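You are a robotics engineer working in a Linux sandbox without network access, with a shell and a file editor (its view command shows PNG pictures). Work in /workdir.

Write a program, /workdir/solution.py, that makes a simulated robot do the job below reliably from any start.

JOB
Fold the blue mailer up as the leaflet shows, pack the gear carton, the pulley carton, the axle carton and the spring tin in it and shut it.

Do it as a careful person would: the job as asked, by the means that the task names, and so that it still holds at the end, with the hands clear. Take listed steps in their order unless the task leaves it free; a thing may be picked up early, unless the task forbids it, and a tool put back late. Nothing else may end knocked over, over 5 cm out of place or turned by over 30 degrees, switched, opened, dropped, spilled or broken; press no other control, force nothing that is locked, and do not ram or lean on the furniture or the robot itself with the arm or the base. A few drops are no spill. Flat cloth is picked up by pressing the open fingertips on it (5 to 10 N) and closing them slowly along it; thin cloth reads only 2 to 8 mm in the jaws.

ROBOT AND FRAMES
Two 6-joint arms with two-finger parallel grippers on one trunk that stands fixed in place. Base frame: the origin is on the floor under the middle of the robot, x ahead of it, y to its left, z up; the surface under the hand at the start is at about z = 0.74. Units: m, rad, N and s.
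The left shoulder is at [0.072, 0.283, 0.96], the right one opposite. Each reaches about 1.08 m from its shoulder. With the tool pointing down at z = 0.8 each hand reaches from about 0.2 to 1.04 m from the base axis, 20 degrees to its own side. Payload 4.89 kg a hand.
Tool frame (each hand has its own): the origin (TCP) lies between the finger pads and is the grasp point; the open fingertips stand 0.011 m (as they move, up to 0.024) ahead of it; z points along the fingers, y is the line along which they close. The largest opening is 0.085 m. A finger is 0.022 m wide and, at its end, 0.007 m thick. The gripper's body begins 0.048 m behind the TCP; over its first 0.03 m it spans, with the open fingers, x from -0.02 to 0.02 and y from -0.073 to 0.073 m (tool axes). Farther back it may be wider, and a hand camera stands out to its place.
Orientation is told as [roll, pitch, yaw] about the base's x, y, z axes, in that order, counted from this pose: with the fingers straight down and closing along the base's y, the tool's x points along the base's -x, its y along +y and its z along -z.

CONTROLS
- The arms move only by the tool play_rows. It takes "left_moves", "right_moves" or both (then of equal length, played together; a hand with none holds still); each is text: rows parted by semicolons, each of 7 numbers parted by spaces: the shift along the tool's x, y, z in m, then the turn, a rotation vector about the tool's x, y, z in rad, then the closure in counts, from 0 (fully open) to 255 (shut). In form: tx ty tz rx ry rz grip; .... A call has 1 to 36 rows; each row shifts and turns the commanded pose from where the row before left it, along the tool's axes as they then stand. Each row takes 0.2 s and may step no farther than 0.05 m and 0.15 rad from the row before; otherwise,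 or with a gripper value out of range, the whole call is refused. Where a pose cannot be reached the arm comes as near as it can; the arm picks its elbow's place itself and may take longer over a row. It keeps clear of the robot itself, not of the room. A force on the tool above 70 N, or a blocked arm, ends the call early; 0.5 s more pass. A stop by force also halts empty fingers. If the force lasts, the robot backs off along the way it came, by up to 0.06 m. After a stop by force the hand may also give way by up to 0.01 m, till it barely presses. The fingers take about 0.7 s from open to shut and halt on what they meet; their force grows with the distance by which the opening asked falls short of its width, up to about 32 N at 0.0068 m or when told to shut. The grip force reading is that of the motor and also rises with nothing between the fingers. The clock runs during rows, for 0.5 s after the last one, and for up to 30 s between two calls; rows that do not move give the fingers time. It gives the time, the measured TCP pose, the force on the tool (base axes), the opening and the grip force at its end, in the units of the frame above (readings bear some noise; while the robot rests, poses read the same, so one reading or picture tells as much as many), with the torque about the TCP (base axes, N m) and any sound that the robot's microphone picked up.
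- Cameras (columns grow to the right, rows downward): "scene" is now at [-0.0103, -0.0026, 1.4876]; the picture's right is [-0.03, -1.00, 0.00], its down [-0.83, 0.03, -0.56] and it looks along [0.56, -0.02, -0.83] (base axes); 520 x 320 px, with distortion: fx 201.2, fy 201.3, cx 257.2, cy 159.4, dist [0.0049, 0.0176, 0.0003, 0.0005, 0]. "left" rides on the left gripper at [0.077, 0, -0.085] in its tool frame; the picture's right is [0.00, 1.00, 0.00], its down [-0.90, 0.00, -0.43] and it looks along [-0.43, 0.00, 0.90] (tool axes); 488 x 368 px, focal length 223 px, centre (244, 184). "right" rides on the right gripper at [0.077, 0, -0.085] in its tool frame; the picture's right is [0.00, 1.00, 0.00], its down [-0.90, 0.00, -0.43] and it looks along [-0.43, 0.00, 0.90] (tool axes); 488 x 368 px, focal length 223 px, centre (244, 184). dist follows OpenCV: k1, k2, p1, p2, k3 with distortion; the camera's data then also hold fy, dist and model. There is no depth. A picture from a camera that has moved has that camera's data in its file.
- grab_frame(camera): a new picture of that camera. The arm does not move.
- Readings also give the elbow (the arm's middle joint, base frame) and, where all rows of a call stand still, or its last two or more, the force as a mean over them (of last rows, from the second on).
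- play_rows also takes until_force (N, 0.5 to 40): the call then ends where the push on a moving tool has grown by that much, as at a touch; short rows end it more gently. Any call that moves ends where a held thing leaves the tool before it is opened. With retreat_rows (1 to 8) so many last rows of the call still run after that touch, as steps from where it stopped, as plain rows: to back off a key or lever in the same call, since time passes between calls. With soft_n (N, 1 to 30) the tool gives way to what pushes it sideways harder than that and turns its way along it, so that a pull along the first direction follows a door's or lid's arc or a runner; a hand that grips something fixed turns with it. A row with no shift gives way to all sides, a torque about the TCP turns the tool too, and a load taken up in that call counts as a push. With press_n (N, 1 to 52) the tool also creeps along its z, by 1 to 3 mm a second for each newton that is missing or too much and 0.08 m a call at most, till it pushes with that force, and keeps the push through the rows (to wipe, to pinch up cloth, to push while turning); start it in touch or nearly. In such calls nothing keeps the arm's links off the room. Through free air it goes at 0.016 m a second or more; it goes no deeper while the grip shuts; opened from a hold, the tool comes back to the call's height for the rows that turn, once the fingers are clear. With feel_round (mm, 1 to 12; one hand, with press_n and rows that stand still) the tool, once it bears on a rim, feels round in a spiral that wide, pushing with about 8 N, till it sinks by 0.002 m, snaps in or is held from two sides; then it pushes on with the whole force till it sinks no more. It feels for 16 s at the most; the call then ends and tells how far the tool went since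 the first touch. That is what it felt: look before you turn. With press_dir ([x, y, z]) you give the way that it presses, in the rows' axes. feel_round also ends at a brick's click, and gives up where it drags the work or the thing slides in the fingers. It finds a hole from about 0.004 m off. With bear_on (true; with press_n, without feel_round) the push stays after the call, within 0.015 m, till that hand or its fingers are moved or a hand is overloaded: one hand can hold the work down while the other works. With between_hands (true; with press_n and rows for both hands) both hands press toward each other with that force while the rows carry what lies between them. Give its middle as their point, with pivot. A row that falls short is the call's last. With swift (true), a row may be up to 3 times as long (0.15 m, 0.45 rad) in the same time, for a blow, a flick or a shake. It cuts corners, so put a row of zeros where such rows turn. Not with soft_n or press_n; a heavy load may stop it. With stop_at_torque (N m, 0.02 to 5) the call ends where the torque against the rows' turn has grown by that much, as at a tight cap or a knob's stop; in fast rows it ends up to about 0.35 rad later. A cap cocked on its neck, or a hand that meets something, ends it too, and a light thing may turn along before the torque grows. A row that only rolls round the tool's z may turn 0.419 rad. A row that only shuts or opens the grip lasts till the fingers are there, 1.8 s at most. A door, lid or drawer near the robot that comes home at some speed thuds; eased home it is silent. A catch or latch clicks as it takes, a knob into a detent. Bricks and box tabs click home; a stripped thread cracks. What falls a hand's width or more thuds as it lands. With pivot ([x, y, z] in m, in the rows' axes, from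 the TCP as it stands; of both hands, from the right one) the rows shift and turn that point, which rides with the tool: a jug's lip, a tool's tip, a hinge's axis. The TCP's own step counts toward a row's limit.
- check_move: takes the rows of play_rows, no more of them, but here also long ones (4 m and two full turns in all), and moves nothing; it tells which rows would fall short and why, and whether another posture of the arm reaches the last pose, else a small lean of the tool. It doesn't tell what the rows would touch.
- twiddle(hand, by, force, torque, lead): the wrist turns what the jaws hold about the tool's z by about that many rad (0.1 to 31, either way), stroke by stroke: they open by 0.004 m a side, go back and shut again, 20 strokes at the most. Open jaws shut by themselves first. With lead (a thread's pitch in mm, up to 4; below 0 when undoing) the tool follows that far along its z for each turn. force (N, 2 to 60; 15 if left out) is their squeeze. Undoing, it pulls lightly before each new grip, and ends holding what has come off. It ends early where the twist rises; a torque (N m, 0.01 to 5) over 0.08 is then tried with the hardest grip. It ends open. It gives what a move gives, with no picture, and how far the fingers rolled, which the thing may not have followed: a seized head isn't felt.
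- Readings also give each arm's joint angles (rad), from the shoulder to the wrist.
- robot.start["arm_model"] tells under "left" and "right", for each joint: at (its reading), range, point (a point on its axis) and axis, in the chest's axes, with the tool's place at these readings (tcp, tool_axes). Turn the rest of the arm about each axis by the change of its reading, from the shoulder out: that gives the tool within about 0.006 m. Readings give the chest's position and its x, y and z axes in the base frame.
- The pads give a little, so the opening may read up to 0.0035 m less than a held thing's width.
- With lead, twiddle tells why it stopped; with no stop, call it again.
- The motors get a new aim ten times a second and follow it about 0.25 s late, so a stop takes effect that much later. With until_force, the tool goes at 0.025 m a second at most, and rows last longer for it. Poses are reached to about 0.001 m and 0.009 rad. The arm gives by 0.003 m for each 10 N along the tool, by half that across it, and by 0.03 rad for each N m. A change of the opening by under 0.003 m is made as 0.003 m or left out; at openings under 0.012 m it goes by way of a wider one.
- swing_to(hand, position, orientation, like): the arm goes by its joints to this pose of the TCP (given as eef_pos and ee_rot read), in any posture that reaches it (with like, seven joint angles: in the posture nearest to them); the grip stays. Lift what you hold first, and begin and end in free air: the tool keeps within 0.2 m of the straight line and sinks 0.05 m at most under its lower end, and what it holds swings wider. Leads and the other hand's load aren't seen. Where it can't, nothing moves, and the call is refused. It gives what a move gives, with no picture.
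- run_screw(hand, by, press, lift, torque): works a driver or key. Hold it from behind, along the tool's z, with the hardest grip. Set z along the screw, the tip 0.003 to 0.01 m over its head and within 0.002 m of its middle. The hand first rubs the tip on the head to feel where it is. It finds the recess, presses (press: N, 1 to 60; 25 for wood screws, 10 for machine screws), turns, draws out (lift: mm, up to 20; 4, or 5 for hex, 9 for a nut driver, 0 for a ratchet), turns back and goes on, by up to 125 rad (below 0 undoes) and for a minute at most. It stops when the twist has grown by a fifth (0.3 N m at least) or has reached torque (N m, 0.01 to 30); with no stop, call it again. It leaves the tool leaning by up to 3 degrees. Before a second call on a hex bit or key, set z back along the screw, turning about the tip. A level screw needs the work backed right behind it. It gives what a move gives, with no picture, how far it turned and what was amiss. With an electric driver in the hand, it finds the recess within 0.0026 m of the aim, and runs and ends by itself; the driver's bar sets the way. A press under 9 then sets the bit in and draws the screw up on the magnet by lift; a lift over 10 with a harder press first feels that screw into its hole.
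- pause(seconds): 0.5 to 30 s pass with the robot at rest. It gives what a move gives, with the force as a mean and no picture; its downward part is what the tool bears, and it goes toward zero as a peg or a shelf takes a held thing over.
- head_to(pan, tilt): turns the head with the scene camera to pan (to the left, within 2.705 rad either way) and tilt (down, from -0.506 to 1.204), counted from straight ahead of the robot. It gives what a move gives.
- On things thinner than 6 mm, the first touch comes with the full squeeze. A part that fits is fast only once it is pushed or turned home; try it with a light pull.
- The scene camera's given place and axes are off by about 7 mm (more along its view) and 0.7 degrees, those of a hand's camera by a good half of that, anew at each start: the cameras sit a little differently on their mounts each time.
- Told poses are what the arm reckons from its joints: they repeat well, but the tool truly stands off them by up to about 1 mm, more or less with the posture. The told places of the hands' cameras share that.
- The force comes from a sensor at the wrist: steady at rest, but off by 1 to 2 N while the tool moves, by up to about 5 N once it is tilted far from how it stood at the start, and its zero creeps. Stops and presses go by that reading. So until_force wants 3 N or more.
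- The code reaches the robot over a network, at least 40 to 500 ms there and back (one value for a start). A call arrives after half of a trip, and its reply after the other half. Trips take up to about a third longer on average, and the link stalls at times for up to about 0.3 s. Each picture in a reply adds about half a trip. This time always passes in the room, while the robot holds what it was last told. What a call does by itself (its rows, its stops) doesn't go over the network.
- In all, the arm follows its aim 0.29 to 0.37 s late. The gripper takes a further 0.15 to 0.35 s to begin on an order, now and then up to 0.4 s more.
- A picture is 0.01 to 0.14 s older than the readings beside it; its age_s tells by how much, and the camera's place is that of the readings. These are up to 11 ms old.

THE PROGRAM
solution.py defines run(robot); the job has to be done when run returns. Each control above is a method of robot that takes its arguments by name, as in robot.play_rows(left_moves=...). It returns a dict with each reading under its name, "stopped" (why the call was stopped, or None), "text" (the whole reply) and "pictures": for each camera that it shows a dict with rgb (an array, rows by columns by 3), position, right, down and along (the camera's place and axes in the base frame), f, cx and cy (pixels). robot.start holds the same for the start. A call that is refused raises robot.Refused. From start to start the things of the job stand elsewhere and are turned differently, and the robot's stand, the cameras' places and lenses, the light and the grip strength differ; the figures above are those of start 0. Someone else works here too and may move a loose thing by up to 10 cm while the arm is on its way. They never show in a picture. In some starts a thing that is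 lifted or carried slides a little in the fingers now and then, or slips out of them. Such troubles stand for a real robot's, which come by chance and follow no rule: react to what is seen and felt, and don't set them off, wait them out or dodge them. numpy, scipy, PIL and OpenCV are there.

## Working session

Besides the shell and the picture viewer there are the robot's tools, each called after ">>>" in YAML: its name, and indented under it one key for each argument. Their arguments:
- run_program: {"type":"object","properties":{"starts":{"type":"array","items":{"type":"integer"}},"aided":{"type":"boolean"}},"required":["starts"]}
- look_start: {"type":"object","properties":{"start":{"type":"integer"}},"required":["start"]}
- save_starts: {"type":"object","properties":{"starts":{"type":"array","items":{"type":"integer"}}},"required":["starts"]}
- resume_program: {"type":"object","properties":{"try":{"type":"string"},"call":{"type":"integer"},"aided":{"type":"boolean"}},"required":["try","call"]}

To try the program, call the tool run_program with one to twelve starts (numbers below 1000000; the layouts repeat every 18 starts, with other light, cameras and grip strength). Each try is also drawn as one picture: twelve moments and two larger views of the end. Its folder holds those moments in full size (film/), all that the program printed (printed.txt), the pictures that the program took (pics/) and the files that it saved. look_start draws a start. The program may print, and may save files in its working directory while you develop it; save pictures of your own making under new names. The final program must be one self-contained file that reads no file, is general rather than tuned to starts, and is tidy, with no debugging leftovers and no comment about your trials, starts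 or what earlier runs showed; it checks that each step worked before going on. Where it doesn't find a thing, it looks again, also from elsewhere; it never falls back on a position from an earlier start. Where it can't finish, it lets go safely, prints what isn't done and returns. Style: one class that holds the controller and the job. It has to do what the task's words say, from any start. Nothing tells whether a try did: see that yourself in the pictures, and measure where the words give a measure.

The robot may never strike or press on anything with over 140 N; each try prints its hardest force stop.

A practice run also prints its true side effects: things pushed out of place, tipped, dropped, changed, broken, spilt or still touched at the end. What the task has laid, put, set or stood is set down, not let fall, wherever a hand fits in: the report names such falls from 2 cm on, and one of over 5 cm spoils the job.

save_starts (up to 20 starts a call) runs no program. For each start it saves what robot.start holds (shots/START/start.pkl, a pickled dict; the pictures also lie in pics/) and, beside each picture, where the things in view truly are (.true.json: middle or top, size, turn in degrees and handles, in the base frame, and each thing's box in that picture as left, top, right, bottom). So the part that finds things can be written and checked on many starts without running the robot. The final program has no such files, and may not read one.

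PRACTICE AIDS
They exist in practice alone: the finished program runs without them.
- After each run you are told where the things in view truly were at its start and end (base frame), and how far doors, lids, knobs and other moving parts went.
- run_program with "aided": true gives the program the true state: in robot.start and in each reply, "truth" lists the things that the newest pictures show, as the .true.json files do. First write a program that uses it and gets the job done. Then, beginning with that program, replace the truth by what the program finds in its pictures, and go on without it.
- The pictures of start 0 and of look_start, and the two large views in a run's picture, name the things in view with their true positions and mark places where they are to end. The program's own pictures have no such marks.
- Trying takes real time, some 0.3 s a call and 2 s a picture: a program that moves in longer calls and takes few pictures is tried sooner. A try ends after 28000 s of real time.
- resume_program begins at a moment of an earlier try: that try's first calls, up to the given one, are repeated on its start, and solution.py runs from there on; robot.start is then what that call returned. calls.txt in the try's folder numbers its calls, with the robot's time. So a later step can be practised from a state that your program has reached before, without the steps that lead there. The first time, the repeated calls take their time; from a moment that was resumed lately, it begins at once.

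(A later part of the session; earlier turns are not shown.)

```bash
cd /workdir; cat src/c_vision.py
```

```text
    # ---------------------------------------------------------------- pictures

    def model_card(self):
        """Each panel as a convex slab, and points along the borders of its two faces."""
        self.slabs, points, tangents, owners = [], [], [], []
        for index, (_, _, _, outline) in enumerate(PANELS.values()):
            corners = [(x, y, z) for x, y in outline for z in (0, CARD)]
            self.slabs.append(np.unique(ConvexHull(corners).equations.round(6), axis=0))
            for a, b in zip(corners, corners[2:] + corners[:2]):
                edge = np.subtract(b, a)
                count = int(np.linalg.norm(edge) / 9)
                points += [a + edge * (i + 0.5) / count for i in range(count)]
                tangents += [unit(edge)] * count
                owners += [index] * count
        self.border = np.array(points), np.array(tangents), np.array(owners)

    def own_body(self):
        """Balls (x, y, z, radius) that cover both arms."""
        balls = []
        for hand in SIDE:
            (tcp, axes), width = self.measured(hand), self.opening(hand)
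            tip, elbow = self.tip_length(width), 1000 * vec(*self.reply[hand + "_elbow"])
            links = [((0, 0, tip - 85), (0, 0, -150), 44), ((0, 0, -150), (0, 0, -242), 55), ((40, 0, -100), (85, 0, -100), 35)]
            for s in (-1, 1):
                knuckle = (0, s * (width / 2 + 9), tip - 40)
                links += [((0, s * (width / 2 + 3), tip - 6), knuckle, 14), (knuckle, (0, s * (width / 4 + 48), tip - 85), 21)]
            links = [(tcp + axes @ a, tcp + axes @ b, radius) for a, b, radius in links]
            links += [(tcp - 242 * axes[:, 2], elbow, 100), (elbow, self.shoulder(hand), 90)]
            balls += [(*centre, radius) for a, b, radius in links for centre in np.linspace(a, b, 8)]
        return np.array(balls)

    def view_of(self, camera, picture):
        """A picture freed of distortion, with its camera and the pixels that the arms leave clear."""
        rgb = np.ascontiguousarray(picture["rgb"])
        lens = np.array([[picture["f"], 0, picture["cx"]], [0, picture.get("fy", picture["f"]), picture["cy"]], [0, 0, 1]])
        if picture.get("dist") is not None:
            rgb = cv2.undistort(rgb, lens, vec(*picture["dist"]))
        rgb = rgb.astype(np.float32)
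        view = {"camera": camera, "rgb": rgb, "lens": lens, "warmth": rgb[..., 0] - 0.75 * rgb[..., 2],
                "position": 1000 * vec(*picture["position"]),
                "axes": np.array([picture["right"], picture["down"], picture["along"]]).T}
        rows, columns = rgb.shape[:2]
        origin, rays = self.rays(view, np.dstack(np.meshgrid(np.arange(1.5, columns, 4), np.arange(1.5, rows, 4))))
        balls = self.own_body()
        distance = np.linalg.norm(balls[:, :3] - origin, axis=1)
        balls, distance = balls[distance > balls[:, 3] + 5], distance[distance > balls[:, 3] + 5]
        clear = (rays @ (balls[:, :3] - origin).T < np.sqrt(distance ** 2 - balls[:, 3] ** 2)).all(-1)
        view["clear"] = cv2.resize(clear.astype(np.float32), (columns, rows))
        return view

    def look(self, *cameras):
        return [self.view_of(camera, self.note(self.robot.grab_frame(camera=camera))["pictures"][camera]) for camera in cameras]

    def eye(self, view, state=None):
        """The camera's place and axes, corrected for how it sits on its mount."""
        error = vec(*[(state or self.state)[view["camera"], i] for i in range(6)])
        return view["position"] + view["axes"] @ error[:3], view["axes"] @ turn(*error[3:])

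    def project(self, view, points, state=None):
        origin, axes = self.eye(view, state)
        seen = (points - origin) @ axes @ view["lens"].T
        return np.where(seen[..., 2:] > 20, seen[..., :2] / np.maximum(seen[..., 2:], 20), -1000)

    def rays(self, view, pixels, state=None):
        origin, axes = self.eye(view, state)
        back = axes @ np.linalg.inv(view["lens"])
        return origin, unit(pixels @ back[:, :2].T + back[:, 2])

    @staticmethod
    def sample(image, pixels):
        return cv2.remap(image, pixels.astype(np.float32), None, cv2.INTER_LINEAR)

    def from_above(self, view, image, grid):
        """What the image shows at the points of a grid, and where that is in clear sight."""
        pixels = self.project(view, grid)
        return self.sample(image, pixels), self.sample(view["clear"], pixels) > 0.99

    @staticmethod
    def level_grid(centre, half, cell, height):
        """A square of points at one height; its rows run along y and its columns along x."""
        steps = np.arange(-half, half + cell / 2, cell)
        x, y = np.meshgrid(centre[0] + steps, centre[1] + steps)
        return np.dstack([x, y, np.full_like(x, height)])

    @staticmethod
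    def blueness(view):
        """From +1 for the card's blue to -1 for any other colour."""
        red, green, blue = cv2.split(view["rgb"])
        return np.clip(np.minimum((blue - red) / (blue + red + 20) - 0.1, (blue - green) / (blue + green + 20) - 0.02) * 16, -1, 1)

    # ---------------------------------------------------------------- seeing the mailer

    @staticmethod
    def panel_frames(state):
        """Where each panel is: rotations and shifts from the flat blank to the base frame."""
        frames = {"floor": (turn(z=state["yaw"]), vec(state["x"], state["y"], state["z"]))}
        for name in CREASES:
            parent, point, axis, _ = PANELS[name]
            fold, point = turn(*(vec(*axis) * state[name])), vec(*point, CARD / 2)
            axes, origin = frames[parent]
            frames[name] = axes @ fold, origin + axes @ (point - fold @ point)
        return [np.array(part) for part in zip(*frames.values())]

    def cast(self, view, pixels, state):
        """For each pixel: how far off the card is there, and whether a blue face shows (its cut edges are brown)."""
        origin, rays = self.rays(view, pixels.reshape(-1, 2), state)
        rays = rays.astype(np.float32).T
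        depth, face = np.full(rays.shape[1], np.inf), np.zeros(rays.shape[1], bool)
        for slab, axes, shift in zip(self.slabs, *self.panel_frames(state)):
            normals = slab[:, :3] @ axes.T
            slope = normals.astype(np.float32) @ rays + 1e-9
            reach = (normals @ (shift - origin) - slab[:, 3]).astype(np.float32)[:, None] / slope
            entries = np.where(slope < 0, reach, 0)
            entry = entries.max(0)
            hit = (entry < np.where(slope > 0, reach, np.inf).min(0)) & (entry < depth)
            depth[hit], face[hit] = entry[hit], abs(slab[entries[:, hit].argmax(0), 2]) > 0.9
        return depth.reshape(pixels.shape[:-1]), face.reshape(pixels.shape[:-1])

    def border_points(self, state, chosen=slice(None), ahead=0.0):
        points, tangents, owners = (part[chosen] for part in self.border)
        axes, shifts = self.panel_frames(state)
        return np.einsum("nij,nj->ni", axes[owners], points + ahead * tangents) + shifts[owners]

    def match_borders(self, view, state, search):
        """Slides the model's pattern across each visible border; gives points, normals, found pixels and weights."""
        points = self.border_points(state)
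        pixels = self.project(view, points, state)
        normals = unit(self.project(view, self.border_points(state, ahead=1.0), state) - pixels)[:, ::-1] * (1, -1)

        def across(chosen, half):
            return pixels[chosen, None] + np.arange(-half, half + 0.1, 0.5)[:, None] * normals[chosen, None]

        chosen = np.flatnonzero(self.sample(view["clear"], across(slice(None), 5)).min(1) > 0.99)
        depth, face = self.cast(view, across(chosen, 0.25), state)
        in_front = depth.min(1) > np.linalg.norm(points[chosen] - self.eye(view, state)[0], axis=1) - 6
        chosen = chosen[in_front & (face[:, 0] != face[:, 1])]
        if len(chosen) == 0:
            return chosen, np.zeros((0, 2)), np.zeros((0, 2)), np.zeros(0)
        pattern = ndimage.gaussian_filter1d(1.0 - self.cast(view, across(chosen, 4.25), state)[1], 1.8, axis=1, mode="nearest")
        pattern -= pattern.mean(1, keepdims=True)
        seen = self.sample(view["warmth"], across(chosen, 4.25 + search))
        seen = np.lib.stride_tricks.sliding_window_view(seen, pattern.shape[1], axis=1)
        seen = seen - seen.mean(2, keepdims=True)
        overlap = np.einsum("nsk,nk->ns", seen, unit(pattern))
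        likeness = overlap / np.sqrt((seen ** 2).sum(2) + 150)
        offsets = np.arange(-search, search + 0.1, 0.5)
        best = (likeness - 0.1 * (offsets / search) ** 2)[:, 1:-1].argmax(1) + 1
        before, peak, after = (likeness[np.arange(len(best)), best + i] for i in (-1, 0, 1))
        offset = offsets[best] + np.clip(0.25 * (after - before) / np.maximum(2 * peak - before - after, 1e-4), -0.5, 0.5)
        weight = np.clip((peak - 0.6) / 0.3, 0, 1) * np.minimum(np.linalg.norm(pattern, axis=1) / 1.8, 1) ** 2
        return chosen, normals[chosen], pixels[chosen] + offset[:, None] * normals[chosen], weight

    def fit(self, views, state, spreads, searches):
        """Moves the named unknowns, each expected within its spread, till the model lies on the pictures.

        Gives the new state, how unsure each unknown is left, and the share of the borders that agree.
        """
        names, spread = list(spreads), vec(*spreads.values())
        state, prior = dict(state), vec(*[state[name] for name in names])
        for search in searches:
            matches = [self.match_borders(view, state, search) for view in views]
            weight = np.concatenate([match[3] for match in matches])

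            def misses(trial):
                points = self.border_points(trial)
                return np.concatenate([((self.project(view, points[chosen], trial) - found) * normals).sum(1)
                                       for view, (chosen, normals, found, _) in zip(views, matches)])

            miss, now = misses(state), vec(*[state[name] for name in names])
            slopes = np.array([misses({**state, name: state[name] + 0.01}) - miss for name in names]).T / 0.01
            step = np.zeros(len(names))
            for scale in np.geomspace(search, 0.2 + search / 10, 8):
                trust = 0.5 * weight / (1 + ((miss + slopes @ step) / scale) ** 2) ** 2
                stiffness = slopes.T * trust @ slopes + np.diag(spread ** -2)
                step = np.linalg.solve(stiffness, (prior - now) / spread ** 2 - slopes.T @ (trust * miss))
            state.update(zip(names, now + step))
        doubt = dict(zip(names, np.sqrt(np.diag(np.linalg.inv(stiffness)))))
        return state, doubt, weight @ (abs(miss + slopes @ step) < 1) / (len(weight) + 10)

    def card_point(self, name, x, y):
        """Where a point of the flat blank is now, in the mailer frame."""
        axes, shift = (part[list(PANELS).index(name)] for part in self.panel_frames(self.state))
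        return self.to_mailer(axes @ (x, y, CARD / 2) + shift)

    def silhouette(self, state, grid, eye=None):
        """The cells of a level grid that the card covers, seen from an eye or from straight above."""
        covered, cell = np.zeros(grid.shape[:2], np.uint8), grid[0, 1, 0] - grid[0, 0, 0]
        for (*_, outline), axes, shift in zip(PANELS.values(), *self.panel_frames(state)):
            corners = np.array([(x, y, CARD / 2) for x, y in outline]) @ axes.T + shift
            if eye is not None:
                corners = eye + (corners - eye) * (grid[0, 0, 2] - eye[2]) / (corners[:, 2:] - eye[2])
            cv2.fillConvexPoly(covered, np.int32((corners - grid[0, 0])[:, :2] / cell * 16), 1, shift=4)
        return covered > 0

    def search_mailer(self, views, yaws):
        """Searches the whole table for the mailer as it is folded now; gives its place and how well it matches."""
        grid = self.level_grid((500, 0), 1000, 6, self.state["z"] + CARD)
        window = self.level_grid(self.frame[1], 396, 6, self.state["z"] + CARD)
        blue, seen = np.array([self.from_above(view, self.blueness(view), grid) for view in views]).swapaxes(0, 1)
        blue = (blue * seen).sum(0) / np.maximum(seen.sum(0), 1)
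        found = []
        for yaw in yaws:
            shape = self.silhouette({**self.state, "yaw": yaw}, window, self.eye(views[0])[0])
            pattern = 3.0 * shape - 2.0 * ndimage.binary_dilation(shape, iterations=5)
            score = cv2.filter2D(blue, -1, pattern / abs(pattern).sum(), borderType=cv2.BORDER_CONSTANT)
            found.append((score.max(), *grid.reshape(-1, 3)[score.argmax(), :2], yaw))
        return dict(zip(("x", "y", "yaw"), max(found)[1:])), max(found)[0]

    def locate(self, expected=None, slid=False):
        """Measures the mailer's place and folds anew; `expected` gives the folds that the last step should have made."""
        expected = expected or {}
        for hand in SIDE:
            if hand not in self.holds:
                self.settle(hand)
        views = self.look(SCENE, LEFT, RIGHT)
        self.track(views, expected, slid)
        return views

    def track(self, views, expected, slid):
        spreads = {"x": 8, "y": 8, "yaw": 3, **{name: 8 if name in expected else 1.5 for name in CREASES}}
        self.state, _, share = self.fit(views, {**self.state, **expected}, spreads, (16, 10, 6, 3, 2) if slid else (8, 5, 3, 2))
        self.share = share

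    def survey(self):
        """Finds the blank, learns how the cameras sit from views all round it, and maps the table."""
        views = [self.view_of(camera, self.robot.start["pictures"][camera]) for camera in (SCENE, LEFT, RIGHT)]
        place, match = self.search_mailer(views, range(-180, 180, 4))
        for pan in (0.0, -0.7, 0.7):
            if match > 0.55:
                break
            for hand, side in SIDE.items():
                self.move(hand, self.overhead(hand, vec(380, -330 * side * (1 + abs(pan)), 0), 320))
            self.note(self.robot.head_to(pan=pan, tilt=0.95))
            place, match = self.search_mailer(self.look(SCENE, LEFT, RIGHT), range(-180, 180, 4))
        if match <= 0.55:
            raise RuntimeError("the blank was not found")
        self.state.update(place)
        centre = self.to_base(vec(0, 60, 0))
        sight = centre - views[0]["position"]
        self.note(self.robot.head_to(pan=float(np.arctan2(sight[1], sight[0])),
                                     tilt=float(min(np.arctan2(-sight[2], np.hypot(*sight[:2])), 1.15))))
        for hand in SIDE:
            self.park(hand)
        views = self.look(SCENE, LEFT, RIGHT)
        for hand, side in SIDE.items():
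            beside = centre + 130 * turn(z=-90 * side) @ unit(centre * (1, 1, 0))
            for target, height, swing in ((centre, 300, 0), (centre, 300, -80), (beside, 110, -80), (beside, 110, 80)):
                pose = self.overhead(hand, target, height, swing * side)
                if np.linalg.norm(pose.tcp[:2] - centre[:2]) > 190:
                    pose = self.overhead(hand, target, 300, swing * side)
                self.move(hand, pose._replace(tcp=vec(*pose.tcp[:2], max(pose.tcp[2], self.goal[hand].tcp[2] - 100))), pose, step=48)
                views += self.look(hand)
            self.park(hand)
        self.calibrate(views, 20)
        hand = self.nearer_hand(self.frame[1])
        axes = pointing(heading(self.shoulder(hand) - self.frame[1]) - self.state["yaw"])
        self.move(hand, self.in_reach(hand, self.pose((0, 0, 300), axes)), self.pose((0, 0, 25), axes))
        self.state["z"] += self.touch_down(hand, 45) - CARD + 0.4
        self.park(hand)
        self.calibrate(views, 0.3)
        self.map_table(views)
        self.find_items(views)

    def nearer_hand(self, point):
        return min(SIDE, key=lambda hand: abs(np.linalg.norm((point - self.shoulder(hand))[:2]) - 540))

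    def calibrate(self, views, height_spread):
        place = {"x": 20, "y": 20, "yaw": 4}
        mounts = {(camera, i): 5 if i < 3 else 0.6 for camera in (LEFT, RIGHT, SCENE) for i in range(6)}
        state = self.fit(views, {**self.state, **dict.fromkeys(mounts, 0.0)}, place, (16, 8))[0]
        self.state, _, share = self.fit(views, state, {**place, "z": height_spread, **mounts}, (12, 6, 3, 2))
        if share < 0.4:
            raise RuntimeError("the pictures do not agree on where the blank is")

    # ---------------------------------------------------------------- seeing the table and the items

    def map_table(self, views):
        """Maps where the table top is, and where something stands on it."""
        grid = self.level_grid(self.frame[1], 750, CELL, self.state["z"])
        from_card = ndimage.distance_transform_edt(~self.silhouette(self.state, grid)) * CELL
        ring = (from_card > 8) & (from_card < 40)
        seen = [self.from_above(view, view["rgb"], grid) for view in views]
        for camera in (LEFT, RIGHT, SCENE):
            self.table_colour[camera] = np.median(np.vstack(
                [rgb[clear & ring] for view, (rgb, clear) in zip(views, seen) if view["camera"] == camera] + [[170, 160, 130]]), axis=0)
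        votes, total = np.zeros((2, *ring.shape))
        for view, (_, clear) in zip(views, seen):
            light = np.log((cv2.GaussianBlur(view["rgb"], (0, 0), 0.7) + 12) / (self.table_colour[view["camera"]] + 12)).astype(np.float32)
            rough = cv2.morphologyEx(light, cv2.MORPH_GRADIENT, np.ones((3, 3), np.uint8)).max(-1)
            red, green, blue = cv2.split(light)
            bare = (abs(red - green) < 0.06) & (abs(green - blue) < 0.075) & (green > -1.1) & (rough < 0.12)
            sight = grid - view["position"]
            weight = clear * (sight[..., 2] / (sight ** 2).sum(-1)) ** 2
            votes += weight * self.from_above(view, bare.astype(np.float32), grid)[0]
            total += weight
        free = ((votes > 0.5 * total) | (from_card < 8)) & (np.linalg.norm(grid - self.frame[1], axis=-1) < 600)
        parts = ndimage.label(ndimage.binary_opening(free, iterations=2))[0]
        top = np.zeros(free.shape, np.uint8)
        bare_cells = np.argwhere((parts == parts[parts.shape[0] // 2, parts.shape[1] // 2]) & (from_card > 8))
        cv2.fillConvexPoly(top, cv2.convexHull(np.int32(bare_cells[:, ::-1])), 1)
        taken = ndimage.binary_erosion(top, iterations=3) & ~free
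        parts = ndimage.label(taken)[0]
        taken &= np.bincount(parts.ravel())[parts] > 5
        tall = ndimage.binary_opening(ndimage.binary_closing(taken, iterations=2), np.ones((23, 23)))
        self.table = {"grid": grid, "taken": taken, "from edge": self.distances(top == 0), "from tall": self.distances(tall)}

    @staticmethod
    def distances(cells):
        return ndimage.distance_transform_edt(~cells) * CELL if cells.any() else np.full(cells.shape, 1000.0)

    def map_value(self, layer, points):
        """What a layer of the table's map holds at points of the base frame."""
        cells = np.clip(np.rint((points[..., :2] - self.table["grid"][0, 0, :2]) / CELL).astype(int), 0, len(layer) - 1)
        return layer[cells[..., 1], cells[..., 0]]

    @staticmethod
    def outside_item(name, place, points):
        """How far points lie outside an item whose place is (x, y, yaw); and their offsets along and across it."""
        item = ITEMS[name]
        offsets = (points[..., :2] - place[:2]) @ turn(z=place[2])[:2, :2]
        beyond = abs(offsets) - (item.length / 2, item.width / 2) + item.rounding
        return np.linalg.norm(np.maximum(beyond, 0), axis=-1) + np.minimum(beyond.max(-1), 0) - item.rounding, offsets

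    def item_colour(self, name, view):
        """About 1 on the item's top and 0 on the table."""
        red, green, blue = cv2.split((view["rgb"] / self.table_colour[view["camera"]]).astype(np.float32))
        colour = {"gear carton": np.clip(np.minimum((red - green) / 0.11, (blue - green) / 0.33), -0.2, 1.3),
                  "pulley carton": np.log(np.maximum(np.minimum(np.minimum(red, blue), green), 0.55)) / 0.5,
                  "axle carton": np.clip((green - red - 0.55 * abs(blue - green)) / 0.27, -0.2, 1.3),
                  "spring tin": np.clip((red - np.maximum(green, blue)) / 0.54, -0.2, 1.3)}[name]
        return cv2.morphologyEx(colour, cv2.MORPH_CLOSE, np.ones((3, 3), np.uint8))

    def match_item(self, name, views, centre, half, cell, yaws, height=ITEM_HEIGHT):
        """The place (x, y, yaw) within a square where the item's top stands out best on all four sides, and by how much."""
        item, reach = ITEMS[name], np.ceil(48 / cell + 3) * cell
        grid = self.level_grid(centre, half + reach, cell, self.state["z"] + height)
        colour, total = np.zeros((2, *grid.shape[:2]), np.float32)
        for view in views:
            seen, clear = self.from_above(view, self.item_colour(name, view), grid)
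            weight = clear * (300 / np.linalg.norm(grid - view["position"], axis=-1)) ** 3
            colour += weight * seen
            total += weight
        colour /= total + 1e-6
        allowed = (abs(grid[..., :2] - centre[:2]).max(-1) <= half) & (total > 0)
        allowed &= (self.map_value(self.table["from edge"], grid) > 0) & (self.map_value(self.table["from tall"], grid) > 15)
        window, found = self.level_grid((0, 0), reach, cell, 0), []
        for yaw in yaws[:1] if item.rounding else yaws:
            outside, offsets = self.outside_item(name, vec(0, 0, yaw), window)
            inside = np.clip(0.5 - outside / cell, 0, 1) * (0.2 + np.exp(np.minimum(outside, 0) / 4))
            rim = np.clip(0.5 + outside / cell, 0, 1) * np.clip(3 - outside / cell, 0, 1)
            x, y = np.moveaxis(offsets / (item.length, item.width), -1, 0)
            means = [cv2.filter2D(colour, -1, part / part.sum())
                     for part in [inside] + [rim * sector for sector in (x > abs(y), -x > abs(y), y > abs(x), -y > abs(x))]]
            score = np.where(allowed, means[0] - 0.7 * np.max(means[1:], axis=0) - 0.3 * np.mean(means[1:], axis=0), -1)
            found.append((score.max(), *grid.reshape(-1, 3)[score.argmax(), :2], yaw))
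        return vec(*max(found)[1:]), max(found)[0]

    def spot_item(self, name, views, centre, half, height=ITEM_HEIGHT):
        """The item's place if the views show it within `half` of the centre, else None."""
        place, score = self.match_item(name, views, centre, half, 3, range(0, 180, 10), height)
        if score < 0.36:
            return None
        return self.match_item(name, views, place, 8, 1, place[2] + np.arange(-10, 11, 2), height)[0]

    def find_items(self, views):
        """Searches the table for the items, and takes them off the map of what must not be touched."""
        grid = self.table["grid"]
        for name in ITEMS:
            place = self.spot_item(name, views, grid[len(grid) // 2, len(grid) // 2], 560)
            if place is not None:
                self.items[name] = place
                self.table["taken"] &= self.outside_item(name, place, grid)[0] > 18
```

```bash
cd /workdir; cat src/d_plan.py src/g_job.py
```

```text
    # ---------------------------------------------------------------- making room

    def stages(self):
        """For each stage of the work, its most awkward poses and the spots where a fingertip lands on the table."""
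        def pinch(side):
            return [(HAND[side], (45 * side, -61.5, 38), pointing(90 - 90 * side, 20 * side))]

        def ears(side):
            return [(HAND[side], *self.ear_contact(side, *where)) for where in ((1, -36, 100), (1, 60), (-1, -36, 100), (-1, 90))]

        def wall(side):
            return [(HAND[side], (x * side, 0, z), pointing(-90)) for x, z in ((250, 0), (250, 60), (100, 15), (100, 110))]

        def wing(side):
            return [(HAND[side], (x * side, y, z), pointing(90 + 90 * side, 62 * side)) for x, y, z in ((188, 114, 163), (75, 50, 135))]

        return {
            "walls": ([(LEFT, (-178, 0, 0), pointing(180, -30)), (RIGHT, (-119, 233, 60), pointing(20)),
                       (RIGHT, (-119, 80, 170), pointing(0, -10, 15)), (RIGHT, (-85, -132, 0), pointing(0)),
                       (RIGHT, (-78, -60, 55), pointing(0, 0, -12)), (RIGHT, (-70, 115, 50), pointing(0, 0, 40)),
                       (RIGHT, (-70, 150, 150), pointing(0, 0, 25))], [(-122, 240), (-85, -137)]),
            "right ears": (pinch(-1) + ears(1), []),
            "left side": (pinch(1) + ears(-1) + wall(-1), [(-253, 0)]),
            "right side": (pinch(-1) + wall(1) + wing(1), [(253, 0)]),
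            "lid flaps": (pinch(1) + wing(-1) + [(LEFT, (0, 61, 294), pointing(180)), (LEFT, (0, 150, 155), pointing(180, 0, -29))], []),
            "shutting": ([(RIGHT, (110, -5, 66), pointing(0, 17)), (LEFT, (0, 115, 260), pointing(180, 0, 18)),
                          (LEFT, (0, -74, 68), pointing(180, 0, -25)), (LEFT, (42, 0, 5), pointing(180))], []),
        }

    def outline(self):
        """Points round the mailer's panels, in the mailer frame."""
        return np.unique(np.round(self.to_mailer(self.border_points(self.state)) * (1, 1, 0) / 6) * 6, axis=0)[::2]

    def from_items(self, names):
        """The distance of each cell of the map from the named items."""
        distances = [self.outside_item(name, self.items[name], self.table["grid"])[0] for name in names if name in self.items]
        return np.min(distances + [np.full(self.table["taken"].shape, 1000.0)], axis=0)

    def plan_slide(self, stage):
        """The cheapest way, as places (x, y, yaw), to where the stage can be worked; staying is a way of one place."""
        stages, outline = self.stages(), self.outline()
        later = list(stages)[list(stages).index(stage) + 1:]
        from_taken, from_items = self.distances(self.table["taken"]), self.from_items(ITEMS)
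        from_edge, from_tall = self.table["from edge"], self.table["from tall"]
        origins = self.level_grid(self.frame[1], 300, 10, self.state["z"])
        yaws = self.state["yaw"] + np.arange(-180, 181, 5)
        crossing, staying = np.full((2, len(yaws), *origins.shape[:2]), 1e4)

        def shortfall(layer, points, wanted):
            return np.maximum(wanted - self.map_value(layer, origins[:, :, None] + points @ axes.T).min(-1), 0)

        def awkwardness(name):
            poses, landings = stages[name]
            leeway = np.min([self.leeway(hand, origins + axes @ (point - 24.5 * tool[:, 2]), axes @ tool) for hand, point, tool in poses], axis=0)
            cost = np.maximum(36 - leeway, 0) ** 2 / 14
            cost += shortfall(from_tall, np.array([point - 266 * tool[:, 2] for _, point, tool in poses if tool[2, 2] > -0.8] or [(0, 0, 0)]), 30)
            for x, y in landings:
                spot = vec(x, y, 0)[None]
                cost += 4 * shortfall(from_edge, spot, 25) + 4 * shortfall(from_taken, spot, 35) + 2 * shortfall(from_tall, spot, 70)
                cost += 8 * (shortfall(from_items, spot, 28) > 0)
            return cost

        floor = np.array([(x, y, 0) for x in (-108, 108) for y in (-61.5, 61.5)])
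        for index, yaw in enumerate(yaws):
            if abs(yaw + 80) > max(abs(self.state["yaw"] + 80), 55) + 11:
                continue
            axes = turn(z=yaw)
            crossing[index] = (0.2 + 0.15 * shortfall(from_taken, outline, 22) ** 2 + 0.12 * shortfall(from_items, outline, 8)
                               + shortfall(from_edge, 0.75 * floor, 15))
            staying[index] = (awkwardness(stage) + sum(np.minimum(awkwardness(name) / 4, 8) for name in later)
                              + 2 * shortfall(from_edge, floor, 15) + 2 * shortfall(from_tall, outline, 20) + 10)
        here = tuple(size // 2 for size in crossing.shape)
        staying[here] -= 10
        cost = np.full(crossing.shape, np.inf)
        cost[here] = 0
        for _ in range(70):
            cost = np.minimum(cost, crossing + np.minimum(ndimage.minimum_filter(cost, 3) + 0.1, ndimage.minimum_filter(
                cost, footprint=ndimage.generate_binary_structure(3, 1))))
        way = [np.unravel_index((cost + staying).argmin(), cost.shape)]
        while way[-1] != here:
            corner = np.maximum(np.subtract(way[-1], 1), 0)
            around = cost[tuple(slice(low, i + 2) for low, i in zip(corner, way[-1]))]
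            way.append(tuple(corner + np.unravel_index(around.argmin(), around.shape)))
        return np.array([(*origins[row, column, :2], yaws[index]) for index, row, column in reversed(way)])

    def needed_room(self, way, stages):
        """The distance of each cell of the map from where the mailer will pass and the fingertips will land."""
        grid = self.table["grid"]
        swept = np.any([self.silhouette({**self.state, "x": x, "y": y, "yaw": yaw}, grid) for x, y, yaw in way], axis=0)
        landings = [way[-1, :2] + turn(z=way[-1, 2])[:2, :2] @ spot for name in stages for spot in self.stages()[name][1]]
        return np.min([self.distances(swept)] + [np.linalg.norm(grid[..., :2] - spot, axis=-1) - 22 for spot in landings], axis=0)

    def make_room(self, stage):
        """Slides the mailer to where both arms can work on it, and sets aside the items that are in the way."""
        names = list(self.stages())
        for _ in range(14):
            way = self.plan_slide(stage)
            room = self.needed_room(way, [stage])
            wanted = 6 if len(way) > 1 else -np.inf
            in_the_way = [name for name in self.items if abs(self.to_mailer(vec(*self.items[name][:2], 0))[:2] / (100, 60)).max() > 1
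                          and (room[self.from_items([name]) < 0].min() < wanted or any(
                              self.outside_item(name, self.items[name], self.to_base(vec(*spot, 0)))[0] < 28
                              for spot in self.stages()[stage][1] if len(way) == 1))]
            if not in_the_way and len(way) == 1:
                return
            for hand in SIDE:
                self.park(hand)
            for name in in_the_way:
                self.set_aside(name, self.needed_room(way, names[names.index(stage):]))
            if not in_the_way:
                self.slide(way[:9])

    def slide(self, way):
        """Presses two fingertips on the mailer's floor and takes it along a way."""
        start = self.frame[1]
        hand = self.nearer_hand(vec(*way[len(way) // 2, :2], 0))
        flat = self.state["back"] < 30
        azimuth = heading(self.shoulder(hand) - start) - way[len(way) // 2, 2] if flat else -90
        axes, spot = pointing(azimuth), vec(0, 0 if flat else -12, 0)
        self.move(hand, self.in_reach(hand, self.pose(spot + (0, -30, 300), axes, 70)), self.pose(spot + (0, 0, 130), axes, 70),
                  self.pose(spot + (0, 0, 30), axes, 70))
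        if self.touch_down(hand, 32) > 14:
            raise RuntimeError("the fingertips missed the mailer's floor")
        self.shift(hand, (0, 0, -3.5))
        held = self.to_mailer(self.goal[hand].tcp)
        way = np.vstack([way[:1], (way[:-2] + way[1:-1] + way[2:]) / 3, way[-1:]])
        self.move(hand, *[Pose(vec(x, y, start[2]) + turn(z=yaw) @ held, turn(z=yaw) @ axes, 70) for x, y, yaw in way[1:]], rows=2)
        self.state.update(zip(("x", "y", "yaw"), way[-1]))
        self.rise(hand, 220)
        self.locate(slid=True)

    # ---------------------------------------------------------------- the job

    def retreat(self):
        """Frees each hand that is not holding the mailer, and takes it up."""
        for hand in SIDE:
            if hand not in self.holds:
                self.settle(hand)
                self.set_jaws(hand, min(self.opening(hand) + 12, 85))
                if self.tip(hand)[2] < 150:
                    self.shift(hand, self.frame[0].T @ self.goal[hand].axes[:, 2] * -70)
                self.rise(hand, 200)

    def attempt(self, what, step, tries=4):
        """Runs a step, and after a mishap backs off and runs it again."""
        for _ in range(tries):
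            try:
                return step()
            except RuntimeError as mishap:
                print(f"{what}: {mishap}")
                self.retreat()
        raise RuntimeError(f"{what} did not work")

    def fold(self, what, hand, action, limits):
        """Makes a fold, and repeats it till the cameras show its creases within their limits."""
        def done():
            return all(low <= self.state[name] <= high for name, (low, high) in limits.items())

        for _ in range(4):
            if done():
                return
            for holder, force in list(self.holds.items()):
                if self.force(holder)[2] < 0.4 * force:
                    self.bear_down(holder, force)
            expected = None
            try:
                expected = action()
            except RuntimeError as mishap:
                print(f"{what}: {mishap}")
                self.retreat()
            self.move(hand, self.perch(hand))
            self.locate(expected)
        if not done():
            raise RuntimeError(f"{what} did not work")

    def begin(self, stage, hold=None):
        """Lets go, makes room for a stage, and takes hold of the mailer for it."""
        def once():
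            for hand in list(self.holds):
                self.let_go(hand)
            self.locate()
            self.make_room(stage)
            for hand in SIDE:
                self.move(hand, self.perch(hand))
            self.locate()
            if hold:
                hold()
                self.locate()

        self.attempt(f"getting ready for the {stage}", once)

    def fold_ears(self, side):
        for end, wall in ((1, "back"), (-1, "front")):
            name = f"{HAND[side]} {wall} ear"
            self.fold(f"folding the {name}", HAND[side], lambda: self.fold_ear(side, end), {name: (75, 115)})

    def fold_side(self, side):
        hand = HAND[side]
        self.fold(f"rolling the {hand} wall", hand, lambda: self.roll_side(side), {f"{hand} outer wall": (84, 96)})

    def fold_mailer(self):
        self.begin("walls", self.hold_panel)
        self.fold("lifting the back wall", RIGHT, self.lift_back, {"back": (50, 110)})
        self.fold("raising the front wall", RIGHT, self.raise_front, {"front": (80, 105)})
        self.fold("squaring the back wall", RIGHT, self.press_back, {"back": (82, 105)})
        self.fold("straightening the lid", RIGHT, self.straighten_lid, {"lid": (-15, 6)})
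        self.begin("right ears", lambda: self.hold_wall(-1, 18))
        self.fold_ears(1)
        self.begin("left side", lambda: self.hold_wall(1, 18))
        self.fold_ears(-1)
        self.fold_side(-1)
        self.begin("right side", lambda: self.hold_wall(-1, 30))
        self.fold_side(1)
        self.fold("folding the right wing", RIGHT, lambda: self.fold_wing(1), {"right wing": (85, 110)})
        self.begin("lid flaps", lambda: self.hold_wall(1, 30, 32, 15))
        self.fold("folding the left wing", LEFT, lambda: self.fold_wing(-1), {"left wing": (85, 110)})
        self.fold("creasing the tuck flap", LEFT, self.crease_tuck, {"tuck": (35, 90)})

    def run(self):
        left = ["folding the mailer", *[f"packing the {name}" for name in ITEMS], "shutting the lid"]
        try:
            self.attempt("finding the blank", self.survey, 2)
            self.fold_mailer()
            left.pop(0)
            self.begin("shutting")
            for name in ITEMS:
                self.attempt(left[0], lambda: self.pack(name), 6)
                left.pop(0)
            self.locate()
            self.attempt("holding the mailer", self.hold_rim)
            self.fold("shutting the lid", LEFT, self.shut_lid, {"lid": (85, 100)})
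            left.pop(0)
        except RuntimeError as mishap:
            print(f"Giving up: {mishap}")
        try:
            self.holds.clear()
            self.retreat()
        except RuntimeError as mishap:
            print(f"Backing off: {mishap}")
        print("Not done: " + ", ".join(left) if left else "The mailer is folded, packed and shut.")


def run(robot):
    MailerJob(robot).run()
```

```bash
cd /workdir; cat src/e_fold.py
```

```text
    # ---------------------------------------------------------------- holding

    def hold_panel(self):
        """The left hand presses the flat left side on the table."""
        axes = pointing(180, -30)
        self.move(LEFT, self.pose((-178, 0, 120), axes, 70), self.pose((-178, 0, 25), axes, 70))
        self.touch_down(LEFT, 30)
        self.bear_down(LEFT, 45)

    def hold_wall(self, side, force, x=45, lean=20):
        """The hand of this side pinches the front wall and presses it down."""
        hand, axes = HAND[side], pointing(90 - 90 * side, lean * side)
        grip = self.card_point("front", x * side, -98)
        self.move(hand, self.pose(grip + (30 * side, 0, 92), axes, 35), self.pose(grip, axes, 35))
        self.move(hand, self.pose(grip, axes), rows=6)
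        if self.opening(hand) > 6:
            raise RuntimeError("the jaws did not close on the front wall")
        self.bear_down(hand, force)

    def hold_rim(self):
        """The right hand presses on the rim of the right wall, clear of the lid."""
        axes, offset = pointing(0, 17), (-3, 0, 0)
        self.move(RIGHT, self.pose((135, -5, 125), axes, 50, offset), self.pose((109.5, -5, 78), axes, 50, offset))
        if self.touch_down(RIGHT, 20) < 62:
            raise RuntimeError("the fingertips missed the rim")
        self.bear_down(RIGHT, 25)

    def let_go(self, hand):
        self.holds.pop(hand, None)
        self.settle(hand)
        if self.goal[hand].width < 30:
            self.set_jaws(hand, 30)
        self.rise(hand, 150)
        self.move(hand, self.perch(hand))

    # ---------------------------------------------------------------- front and back walls

    def lift_back(self):
        """Lifts the lid by the edge of its left wing, and so bends the back wall up."""
        x, offset, inward = -119, (0, 5.5, 0), vec(sin(20), -cos(20), 0)

        def arc(angle, radius):
            return vec(x, 61.5 + radius * cos(angle), 1.5 + radius * sin(angle))

        def on_edge(angle, radius, depth, lean=0.0):
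            axes = pointing(np.interp(angle, [10, 60], [20, 0]), -np.interp(angle, [0, 30], [0, 10]), lean)
            return self.pose(arc(angle, radius) - depth * vec(0, sin(lean), cos(lean)), axes, 0, offset)

        def on_face(angle, radius):
            axes = pointing(0, -10, np.interp(angle, [90, 120], [15, 0]))
            return self.pose(arc(angle, radius) + 1.5 * vec(0, sin(angle), -cos(angle)), axes, 0, offset)

        edge = self.card_point("left wing", x, 229.5)
        self.move(RIGHT, self.in_reach(RIGHT, self.pose((x + 40, 120, max(150, edge[2] + 130)), pointing(0))))
        if edge[2] < 18:
            ground = self.land(RIGHT, vec(x, 229, 0) - 6 * inward, pointing(20), offset)
            self.feel_edge(RIGHT, inward, 7)
            radius = self.tip(RIGHT, offset)[1] - 61.5
            self.move(RIGHT, *[on_edge(angle, radius - 3 - max(angle - 10, 0) / 10, 2 + angle / 10)
                               for angle in (1, 2, 4, 6, 8, 10, 13, 16, 20, 24, 28, *[31] * 16)])
            self.move(RIGHT, *[on_edge(angle, radius + out, depth)
                               for angle, out, depth in ((24, 2, 4), (18, 8, 5), (10, 6, 8), (7, 3, 8), (0, 2, 1 - ground))], step=10)
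            self.feel_edge(RIGHT, inward, 4.5, first=2.5)
            start, radius = 2.4, self.tip(RIGHT, offset)[1] - 63.5
        else:
            start, radius = heading(edge[1:] - (61.5, 1.5)), min(np.hypot(edge[1] - 61.5, edge[2] - 1.5) - 1, 166)
            self.move(RIGHT, on_edge(start, radius + 12, -50), on_edge(start, radius + 12, 8), on_edge(start, radius, 8), step=20)
        self.move(RIGHT, *[on_edge(angle, radius, 8, np.interp(angle, [15, 55], [0, 15]))
                           for angle in (3.4, 5.4, 7.4, 10.4, 14.4, 19.4, 25.4, 31.4, 37.4, 46, 52, 58, 66) if angle > start])
        self.move(RIGHT, *[on_face(angle, radius - 7 - (angle - 66) / 20) for angle in (72, 80, 90, 100, 110, 120, 130, 140)], step=15)
        self.pause(5)
        self.move(RIGHT, *[on_face(angle, radius - 10) for angle in (125, 110, 95, 80, 68)])
        self.move(RIGHT, *[self.in_reach(RIGHT, self.pose(point, pointing(0))) for point in ((x - 30, 125, 270), (-60, 60, 290))])
        return {"back": 67, "lid": 16}

    def raise_front(self):
        """Lifts the front wall by its edge, then bends it far over so that it springs back upright."""
        x, offset, axes = -85, (0, -5.5, 0), pointing(0)

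        def arc(angle, radius):
            return vec(x, -61.5 - radius * cos(angle), 1.5 + radius * sin(angle))

        def on_edge(angle, radius, depth):
            return self.pose(arc(angle, radius) - (0, 0, depth), axes, 0, offset)

        def on_face(angle, inward=0.0):
            point = arc(angle, 52) + vec(inward, -1.5 * sin(angle), -1.5 * cos(angle))
            return self.pose(point, pointing(0, 0, -np.interp(angle, [70, 110], [0, 15])), 0, offset)

        start = self.state["front"]
        self.move(RIGHT, self.pose((x, -135, 120), axes, 0, offset))
        if start < 8:
            ground = self.land(RIGHT, (x, -130), axes, offset)
            self.feel_edge(RIGHT, vec(0, 1, 0), 14)
            radius = -66 - self.tip(RIGHT, offset)[1]
            self.move(RIGHT, *[on_edge(angle, radius, 2 + angle / 20) for angle in range(3, 40, 3)], *[on_edge(39, radius, 4)] * 12)
            self.move(RIGHT, on_edge(30, 66, 4), on_edge(15, 70, 4), self.pose((x, -130, ground + 1.5), axes, 0, offset))
            start = 0
        else:
            self.move(RIGHT, on_edge(max(min(start, 70), 12), 78, 13), step=20)
        self.move(RIGHT, *[on_edge(angle, np.interp(angle, [12, 50], [62, 61]), np.interp(angle, [12, 50], [13, 9]))
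                           for angle in (12, 16, 20, 25, 30, 35, 40, 45, 50) if angle > start])
        self.move(RIGHT, *[on_edge(60, 62, 9)] * (start < 60), on_edge(70, 63, 10), on_face(80), on_face(90),
                  *[on_face(angle, np.interp(angle, [100, 140], [0, 15])) for angle in (100, 110, 120, 130, 140, 150, 162)], rows=2)
        self.pause(7)
        self.move(RIGHT, *[on_face(angle) for angle in (140, 120, 100, 80)],
                  self.pose((x, -100, 60), axes, 0, offset), self.pose((x, -100, 130), axes, 0, offset))
        return {"front": 90, "left front ear": -23, "right front ear": -23}

    def press_back(self):
        """Reaches behind the lid and bends the back wall far over, so that it springs back upright."""
        x, offset = -70, (0, 5.5, 0)

        def on_face(angle, lean):
            point = (x, 61.5 + 52 * cos(angle) + 1.5 * sin(angle), 1.5 + 52 * sin(angle) - 1.5 * cos(angle))
            return self.pose(point, pointing(0, 0, lean), 0, offset)

        def above(y, z, lean):
            return self.in_reach(RIGHT, self.pose((x, y, z), pointing(0, 0, lean)))

        self.move(RIGHT, self.pose((100, -60, 290), pointing(0)), above(20, 285, 0), above(150, 270, 0), above(150, 150, 25),
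                  self.pose((x, 115, 50), pointing(0, 0, 38), 0, offset), on_face(60, 40))
        self.move(RIGHT, *[on_face(angle, np.interp(angle, [75, 90, 110, 125], [40, 32, 18, 5]))
                           for angle in (70, 80, 90, 100, 115, 125, 135, 145, 153, 162)], rows=2)
        self.pause(7)
        self.move(RIGHT, on_face(140, 5), on_face(120, 15), on_face(100, 30), on_face(80, 40),
                  self.pose((x, 130, 60), pointing(0, 0, 35)), above(150, 150, 20), above(130, 280, 0),
                  self.pose((120, 0, 290), pointing(0)))
        return {"back": 91, "lid": 13, "front": 88, "left back ear": -17, "right back ear": -17}

    def straighten_lid(self):
        """Pinches the right wing and bends the lid back, so that it stands upright and leaves room for the hands."""
        def at(back, lid, width=0.0, twist=0.0, up=70.0):
            tilt = back + lid - 90
            point = (125 + 0.18 * (up - 70), 61.5 + 63 * cos(back) - up * sin(tilt), 1.5 + 63 * sin(back) + up * cos(tilt))
            return self.pose(point, pointing(0, 10, twist - tilt), width)

        back, lid = self.state["back"], self.state["lid"]
        self.move(RIGHT, self.pose((160, -30, 280), pointing(0), 70), at(back, lid, 70, up=190), at(back, lid, 70, up=71))
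        self.move(RIGHT, at(back, lid, up=71), rows=6)
        self.move(RIGHT, at(85, lid - 8, twist=8, up=67), at(85, -5, twist=9, up=66), *[at(85, -13, twist=10, up=66)] * 12, step=10)
        self.move(RIGHT, at(90, -3, up=67), *[at(99, 2, twist=3, up=68)] * 5, at(90, 0, up=69), step=10)
        self.move(RIGHT, at(90, 0, 50), rows=5)
        self.move(RIGHT, at(90, 0, 50, up=150))
        return {"back": 87, "lid": 0}

    # ---------------------------------------------------------------- ears and side walls

    @staticmethod
    def ear_contact(side, end, fold, back_off=0.0):
        """Where the shut fingertips are, and the tool's axes, when they have pushed an ear to an angle."""
        along, normal = vec(side * cos(fold), -end * sin(fold), 0), vec(side * sin(fold), end * cos(fold), 0)
        if end < 0:
            azimuth, lean_x, lean_y = -90, np.interp(fold, [0, 90, 150], [10, 14, 5]), np.interp(fold, [100, 145], [0, 9])
        else:
            azimuth, lean_x, lean_y = (np.interp(fold, [0, 30, 60, 90], values)
                                       for values in ([0, -30, -60, -90], [38, 33, 16, 6], [0, -14, -22, -16]))
        axes = pointing(azimuth if side > 0 else 180 - azimuth, side * lean_x, lean_y)
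        corners = np.array([(a * x, b * y, -z) for x, y, z in ((11, 5.5, 0), (7.5, 12, 9.5), (11, 5.5, 30), (7.5, 12, 30))
                            for a in (1, -1) for b in (1, -1)])
        hinge = vec(105 * side, 61.5 * end, np.interp(fold, [0, 100], [34, 16]))
        stand_off = CARD / 2 - (corners @ axes.T @ normal).min()
        return hinge + np.interp(fold, [30, 90], [41, 45]) * along + stand_off * normal - back_off * axes[:, 2], axes

    def fold_ear(self, side, end):
        """Sweeps an ear far into the box, so that it springs back square to its wall."""
        hand, wall = HAND[side], "back" if end > 0 else "front"

        def at(fold, back_off=0.0):
            return self.pose(*self.ear_contact(side, end, fold, back_off))

        start = min(self.state[f"{hand} {wall} ear"] - 19, 55)
        start = -36 if start < 0 else start
        if end > 0:
            self.move(hand, self.in_reach(hand, self.pose((235 * side, 105 if start < 0 else 0, 200), pointing(90 - 90 * side, 20 * side))))
        self.move(hand, at(start, 100), at(start))
        self.move(hand, *[at(fold) for fold in np.linspace(-20, 152, 16) if fold > start], step=10)
        self.pause(6)
        self.move(hand, at(130), at(110), at(90), at(72), at(72, 90))
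        return {f"{hand} {wall} ear": 89}

    def roll_side(self, side):
        """Stands the outer wall up by the side's edge, then closes the jaws over it to roll the inner wall in."""
        hand, axes, inward = HAND[side], pointing(-90), vec(-side, 0, 0)
        facing = np.sign(axes[:, 1] @ inward)

        def chain(outer, rolled, along):
            """The point (|x|, z) on the inner wall's outside, for the outer wall's angle and the sum of the next two."""
            angles = vec(outer, outer + min(0.7 * rolled, 97), outer + rolled, outer + rolled - 90)
            return vec(108, 1.5) + vec(cos(angles), sin(angles)) @ (63.3, 6.9, along, 1.5)

        def at(point, face=5.5, depth=0.0, width=0.0):
            return self.pose((side * point[0], 0, point[1] - depth), axes, width, (0, facing * (face + width / 2), 0))

        height = self.card_point(f"{hand} inner wall", 238.5 * side, 0)[2]
        self.move(hand, at((255, 130)))
        if height < 10:
            ground = self.land(hand, (245 * side, 0), axes, (0, 5.5 * facing, 0))
            self.feel_edge(hand, inward, 6)
            found = vec(side * self.tip(hand, (0, 5.5 * facing, 0))[0] - 239.7, ground)
            self.move(hand, *[at(chain(outer, rolled, 61.5) + found - (1.7, 0.5)) for outer, rolled in (
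                (1, 2), (2, 5), (3, 9), (3, 14), (3, 20), (3, 27), (3, 34), (3, 42), (3, 50))])
            self.pause(6)
            self.move(hand, *[at(chain(3, rolled, 61.5) + found) for rolled in (40, 30, 20)], at((245, 24)), at((247, 4)), step=10)
            height = 0
        else:
            self.move(hand, at((255, np.clip(height - 22, 4, 70))))
        lift = [(chain(outer, rolled, 61.5), 11.5, 20)
                for outer, rolled in ((0, 21), (3, 27), (6, 35), (10, 43), (14, 51), (18, 59), (22, 68))]
        lift += [(chain(outer, 70, 51), 11.5, 9.5) for outer in (30, 40, 50)]
        self.move(hand, *[at(*where) for where in lift if where[0][1] > min(height, 90)],
                  *[at(chain(outer, 72, 40)) for outer in (60, 70, 80, 86, 91)], step=10)
        self.move(hand, at(chain(89, 75, 40), width=10), *[at(chain(89, 76, 40 + 0.17 * width), 0, 0, width)
                                                         for width in (20, 30, 40, 50, 60, 70)], rows=4)
        for rolled in (90, 105, 120, 132, 144, 152, 159):
            point = chain(90, rolled, 52)
            self.move(hand, at(point, 0, 0, 110 + np.interp(rolled, [90, 120], [5, 0]) - point[0]), rows=6)
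            if self.force(hand)[2] > 20:
                raise RuntimeError(f"the {hand} inner wall jams")
        for width in (22, 17, 12):
            self.move(hand, at((109.8 - width, 15.5), 0, 0, width), rows=6)
        self.move(hand, at((104.5, 15.5), 0), rows=8)
        self.move(hand, self.pose((104.5 * side, 0, 14), axes, 30), rows=5)
        self.move(hand, self.pose((104.5 * side, 0, 110), axes, 30))
        self.move(hand, self.pose((101 * side, 0, 100), axes), self.pose((101 * side, 0, 76), axes), rows=4)
        self.touch_down(hand)
        self.shift(hand, (0, 0, -10.5), step=1)
        self.rise(hand, 120)
        return {f"{hand} outer wall": 89.6, f"{hand} rim": 92, f"{hand} inner wall": 87}

    # ---------------------------------------------------------------- the lid

    def on_lid(self, lid, x, up, forward=0.0):
        """A point given from the lid's crease, along the lid and out of its inner face, for its lean from upright."""
        crease = self.card_point("back", 0, 124.5)
        return vec(x, crease[1] - up * sin(lid) - forward * cos(lid), crease[2] + up * cos(lid) - forward * sin(lid))

    def lid_lean(self):
        return self.state["back"] + self.state["lid"] - 90

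    def fold_wing(self, side, top=158):
        """One finger pushes the wing round; then the jaws squeeze wing and lid together."""
        hand, lid = HAND[side], self.lid_lean()
        axes, front = turn(x=lid) @ pointing(90 + 90 * side, 62 * side), turn(x=lid) @ (0, -1, 0)
        facing = np.sign(axes[:, 1] @ front)
        corners = np.array([(a * x, facing * y, -z) for x, y, z in ((11, 0, 0), (11, 5.5, 0), (7.5, 12, 9.5)) for a in (1, -1)])

        def at(x, forward, width, back_off=0.0):
            return self.pose(self.on_lid(lid, side * x, 70, forward) - back_off * axes[:, 2], axes, width, (0, facing * width / 2, 0))

        def on_wing(fold, radius, width, give=0.0):
            stand_off = CARD / 2 - (corners @ axes.T @ (vec(side * sin(fold), 0, 0) - cos(fold) * front)).min()
            return at(97 + radius * cos(fold) + stand_off * sin(fold), give + radius * sin(fold) - stand_off * cos(fold), width)

        start = self.state[f"{hand} wing"]
        self.move(hand, self.in_reach(hand, self.pose((225 * side, 50, 220), pointing(-90 - 45 * side, 20 * side), 60)))
        if start < 20:
            self.move(hand, at(135, -24, 60, 60), at(132, -22, 60))
        else:
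            pose = on_wing(min(start, 90) - 15, 42, 62)
            self.move(hand, pose._replace(tcp=pose.tcp - 80 * pose.axes[:, 2]), pose)
        self.move(hand, *[on_wing(fold, np.interp(fold, [0, 45, 100], [35, 38, 42]), 60, np.interp(fold, [0, 8, 45, 100], [0, 9, 10, 6]))
                          for fold in (0, 8, 16, 25, 35, 45, 55, 70, 85, 100) if start < 20 or fold > min(start, 90)], step=6)
        for fold in (112, 124, 134, 143, 151, top):
            width = 42 * sin(fold) + 4.5 + np.interp(fold, [112, 135], [6, 1])
            self.move(hand, on_wing(fold, 42, width, np.interp(fold, [100, 134], [6, 0])), rows=6)
        self.pause(6)
        self.move(hand, on_wing(140, 42, 38), on_wing(120, 42, 50), on_wing(95, 42, 62), rows=5)
        pose = on_wing(80, 42, 62)
        self.move(hand, pose, pose._replace(tcp=pose.tcp - 80 * pose.axes[:, 2]),
                  self.in_reach(hand, self.pose((225 * side, 20, 220), pointing(-90 - 45 * side, 20 * side), 62)))
        return {f"{hand} wing": 92.5}

    def crease_tuck(self):
        """Pinches the tuck flap and creases it while taking the lid back, which also opens the box for packing."""
        def at(lid, tuck, twist=0.0, width=0.0, along=38.0):
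            point = self.on_lid(lid, 0, 119.7) + along * vec(0, -sin(lid + tuck), cos(lid + tuck))
            return self.pose(point, pointing(180, 0, -(lid + tuck + twist)), width)

        lid, tuck = self.lid_lean(), self.state["tuck"]
        self.move(LEFT, self.in_reach(LEFT, self.pose((-170, -40, 300), pointing(200), 70)), at(lid, tuck, 0, 70, 110), at(lid, tuck, 0, 70, 40))
        self.move(LEFT, at(lid, tuck, along=40), rows=6)
        path = [at(*angles) for angles in ((-3, 12, 14), (-12, 28, 10), (-30, 50, 6), (-48, 72, 4), (-62, 88, 3)) if angles[1] > tuck + 5]
        self.move(LEFT, at(lid, tuck, 8, along=37), *path, step=8)
        self.pause(6)
        self.move(LEFT, at(-48, 70), at(-34, 52), step=10)
        self.move(LEFT, at(-34, 52, 0, 50), rows=5)
        self.move(LEFT, at(-34, 52, 0, 50, 110), self.in_reach(LEFT, self.pose((-120, 0, 290), pointing(200), 50)))
        return {"lid": 58.6 - self.state["back"], "tuck": 50.6}

    def shut_lid(self):
        """A finger on the tuck flap brings the lid down and steers the flap behind the front wall; then it presses the lid home."""
        def at(lid, tuck, stand_off):
            angle = lid + tuck
            lean = np.interp(angle, [20, 90, 170], [18, 0, -25])
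            along, face = (35, 5.5) if angle + lean < 90 else (24, -5.5)
            point = (self.on_lid(lid, 0, 119.7) + along * vec(0, -sin(angle), cos(angle))
                     + (CARD / 2 + stand_off) * vec(0, cos(angle), sin(angle)) + face * vec(0, cos(lean), -sin(lean)))
            return self.pose(point, pointing(180, 0, lean))

        lid, tuck, axes = self.lid_lean(), self.state["tuck"], pointing(180)
        if lid < 70:
            behind = at(lid, tuck, 14)
            self.move(LEFT, self.in_reach(LEFT, self.pose((-110, -20, 290), axes)),
                      self.in_reach(LEFT, behind._replace(tcp=behind.tcp + (0, 0, 55))), behind)
            path = ((lid + 5, tuck, 0), (-10, 53, -1), (5, 55, -1), (18, 68, -1.5), (30, 80, -2), (38, 90, -3), (45, 100, -4),
                    (50, 108, -5), (55, 114, -5), (62, 115, -5), (69, 112, -4), (76, 106, -3))
            self.move(LEFT, *[at(angle, max(fold, tuck), press) for angle, fold, press in path if angle > lid], step=6)
            self.move(LEFT, at(76, 104, 0), at(76, 104, 12), step=4)
        self.move(LEFT, self.pose((0, -75, 125), axes), self.pose((0, -45, 125), axes), self.pose((0, -45, 105), axes))
        self.touch_down(LEFT, 45, 15)
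        self.pause(4)
        self.rise(LEFT, 150)
        return {"lid": 181 - self.state["back"], "tuck": 88}
```

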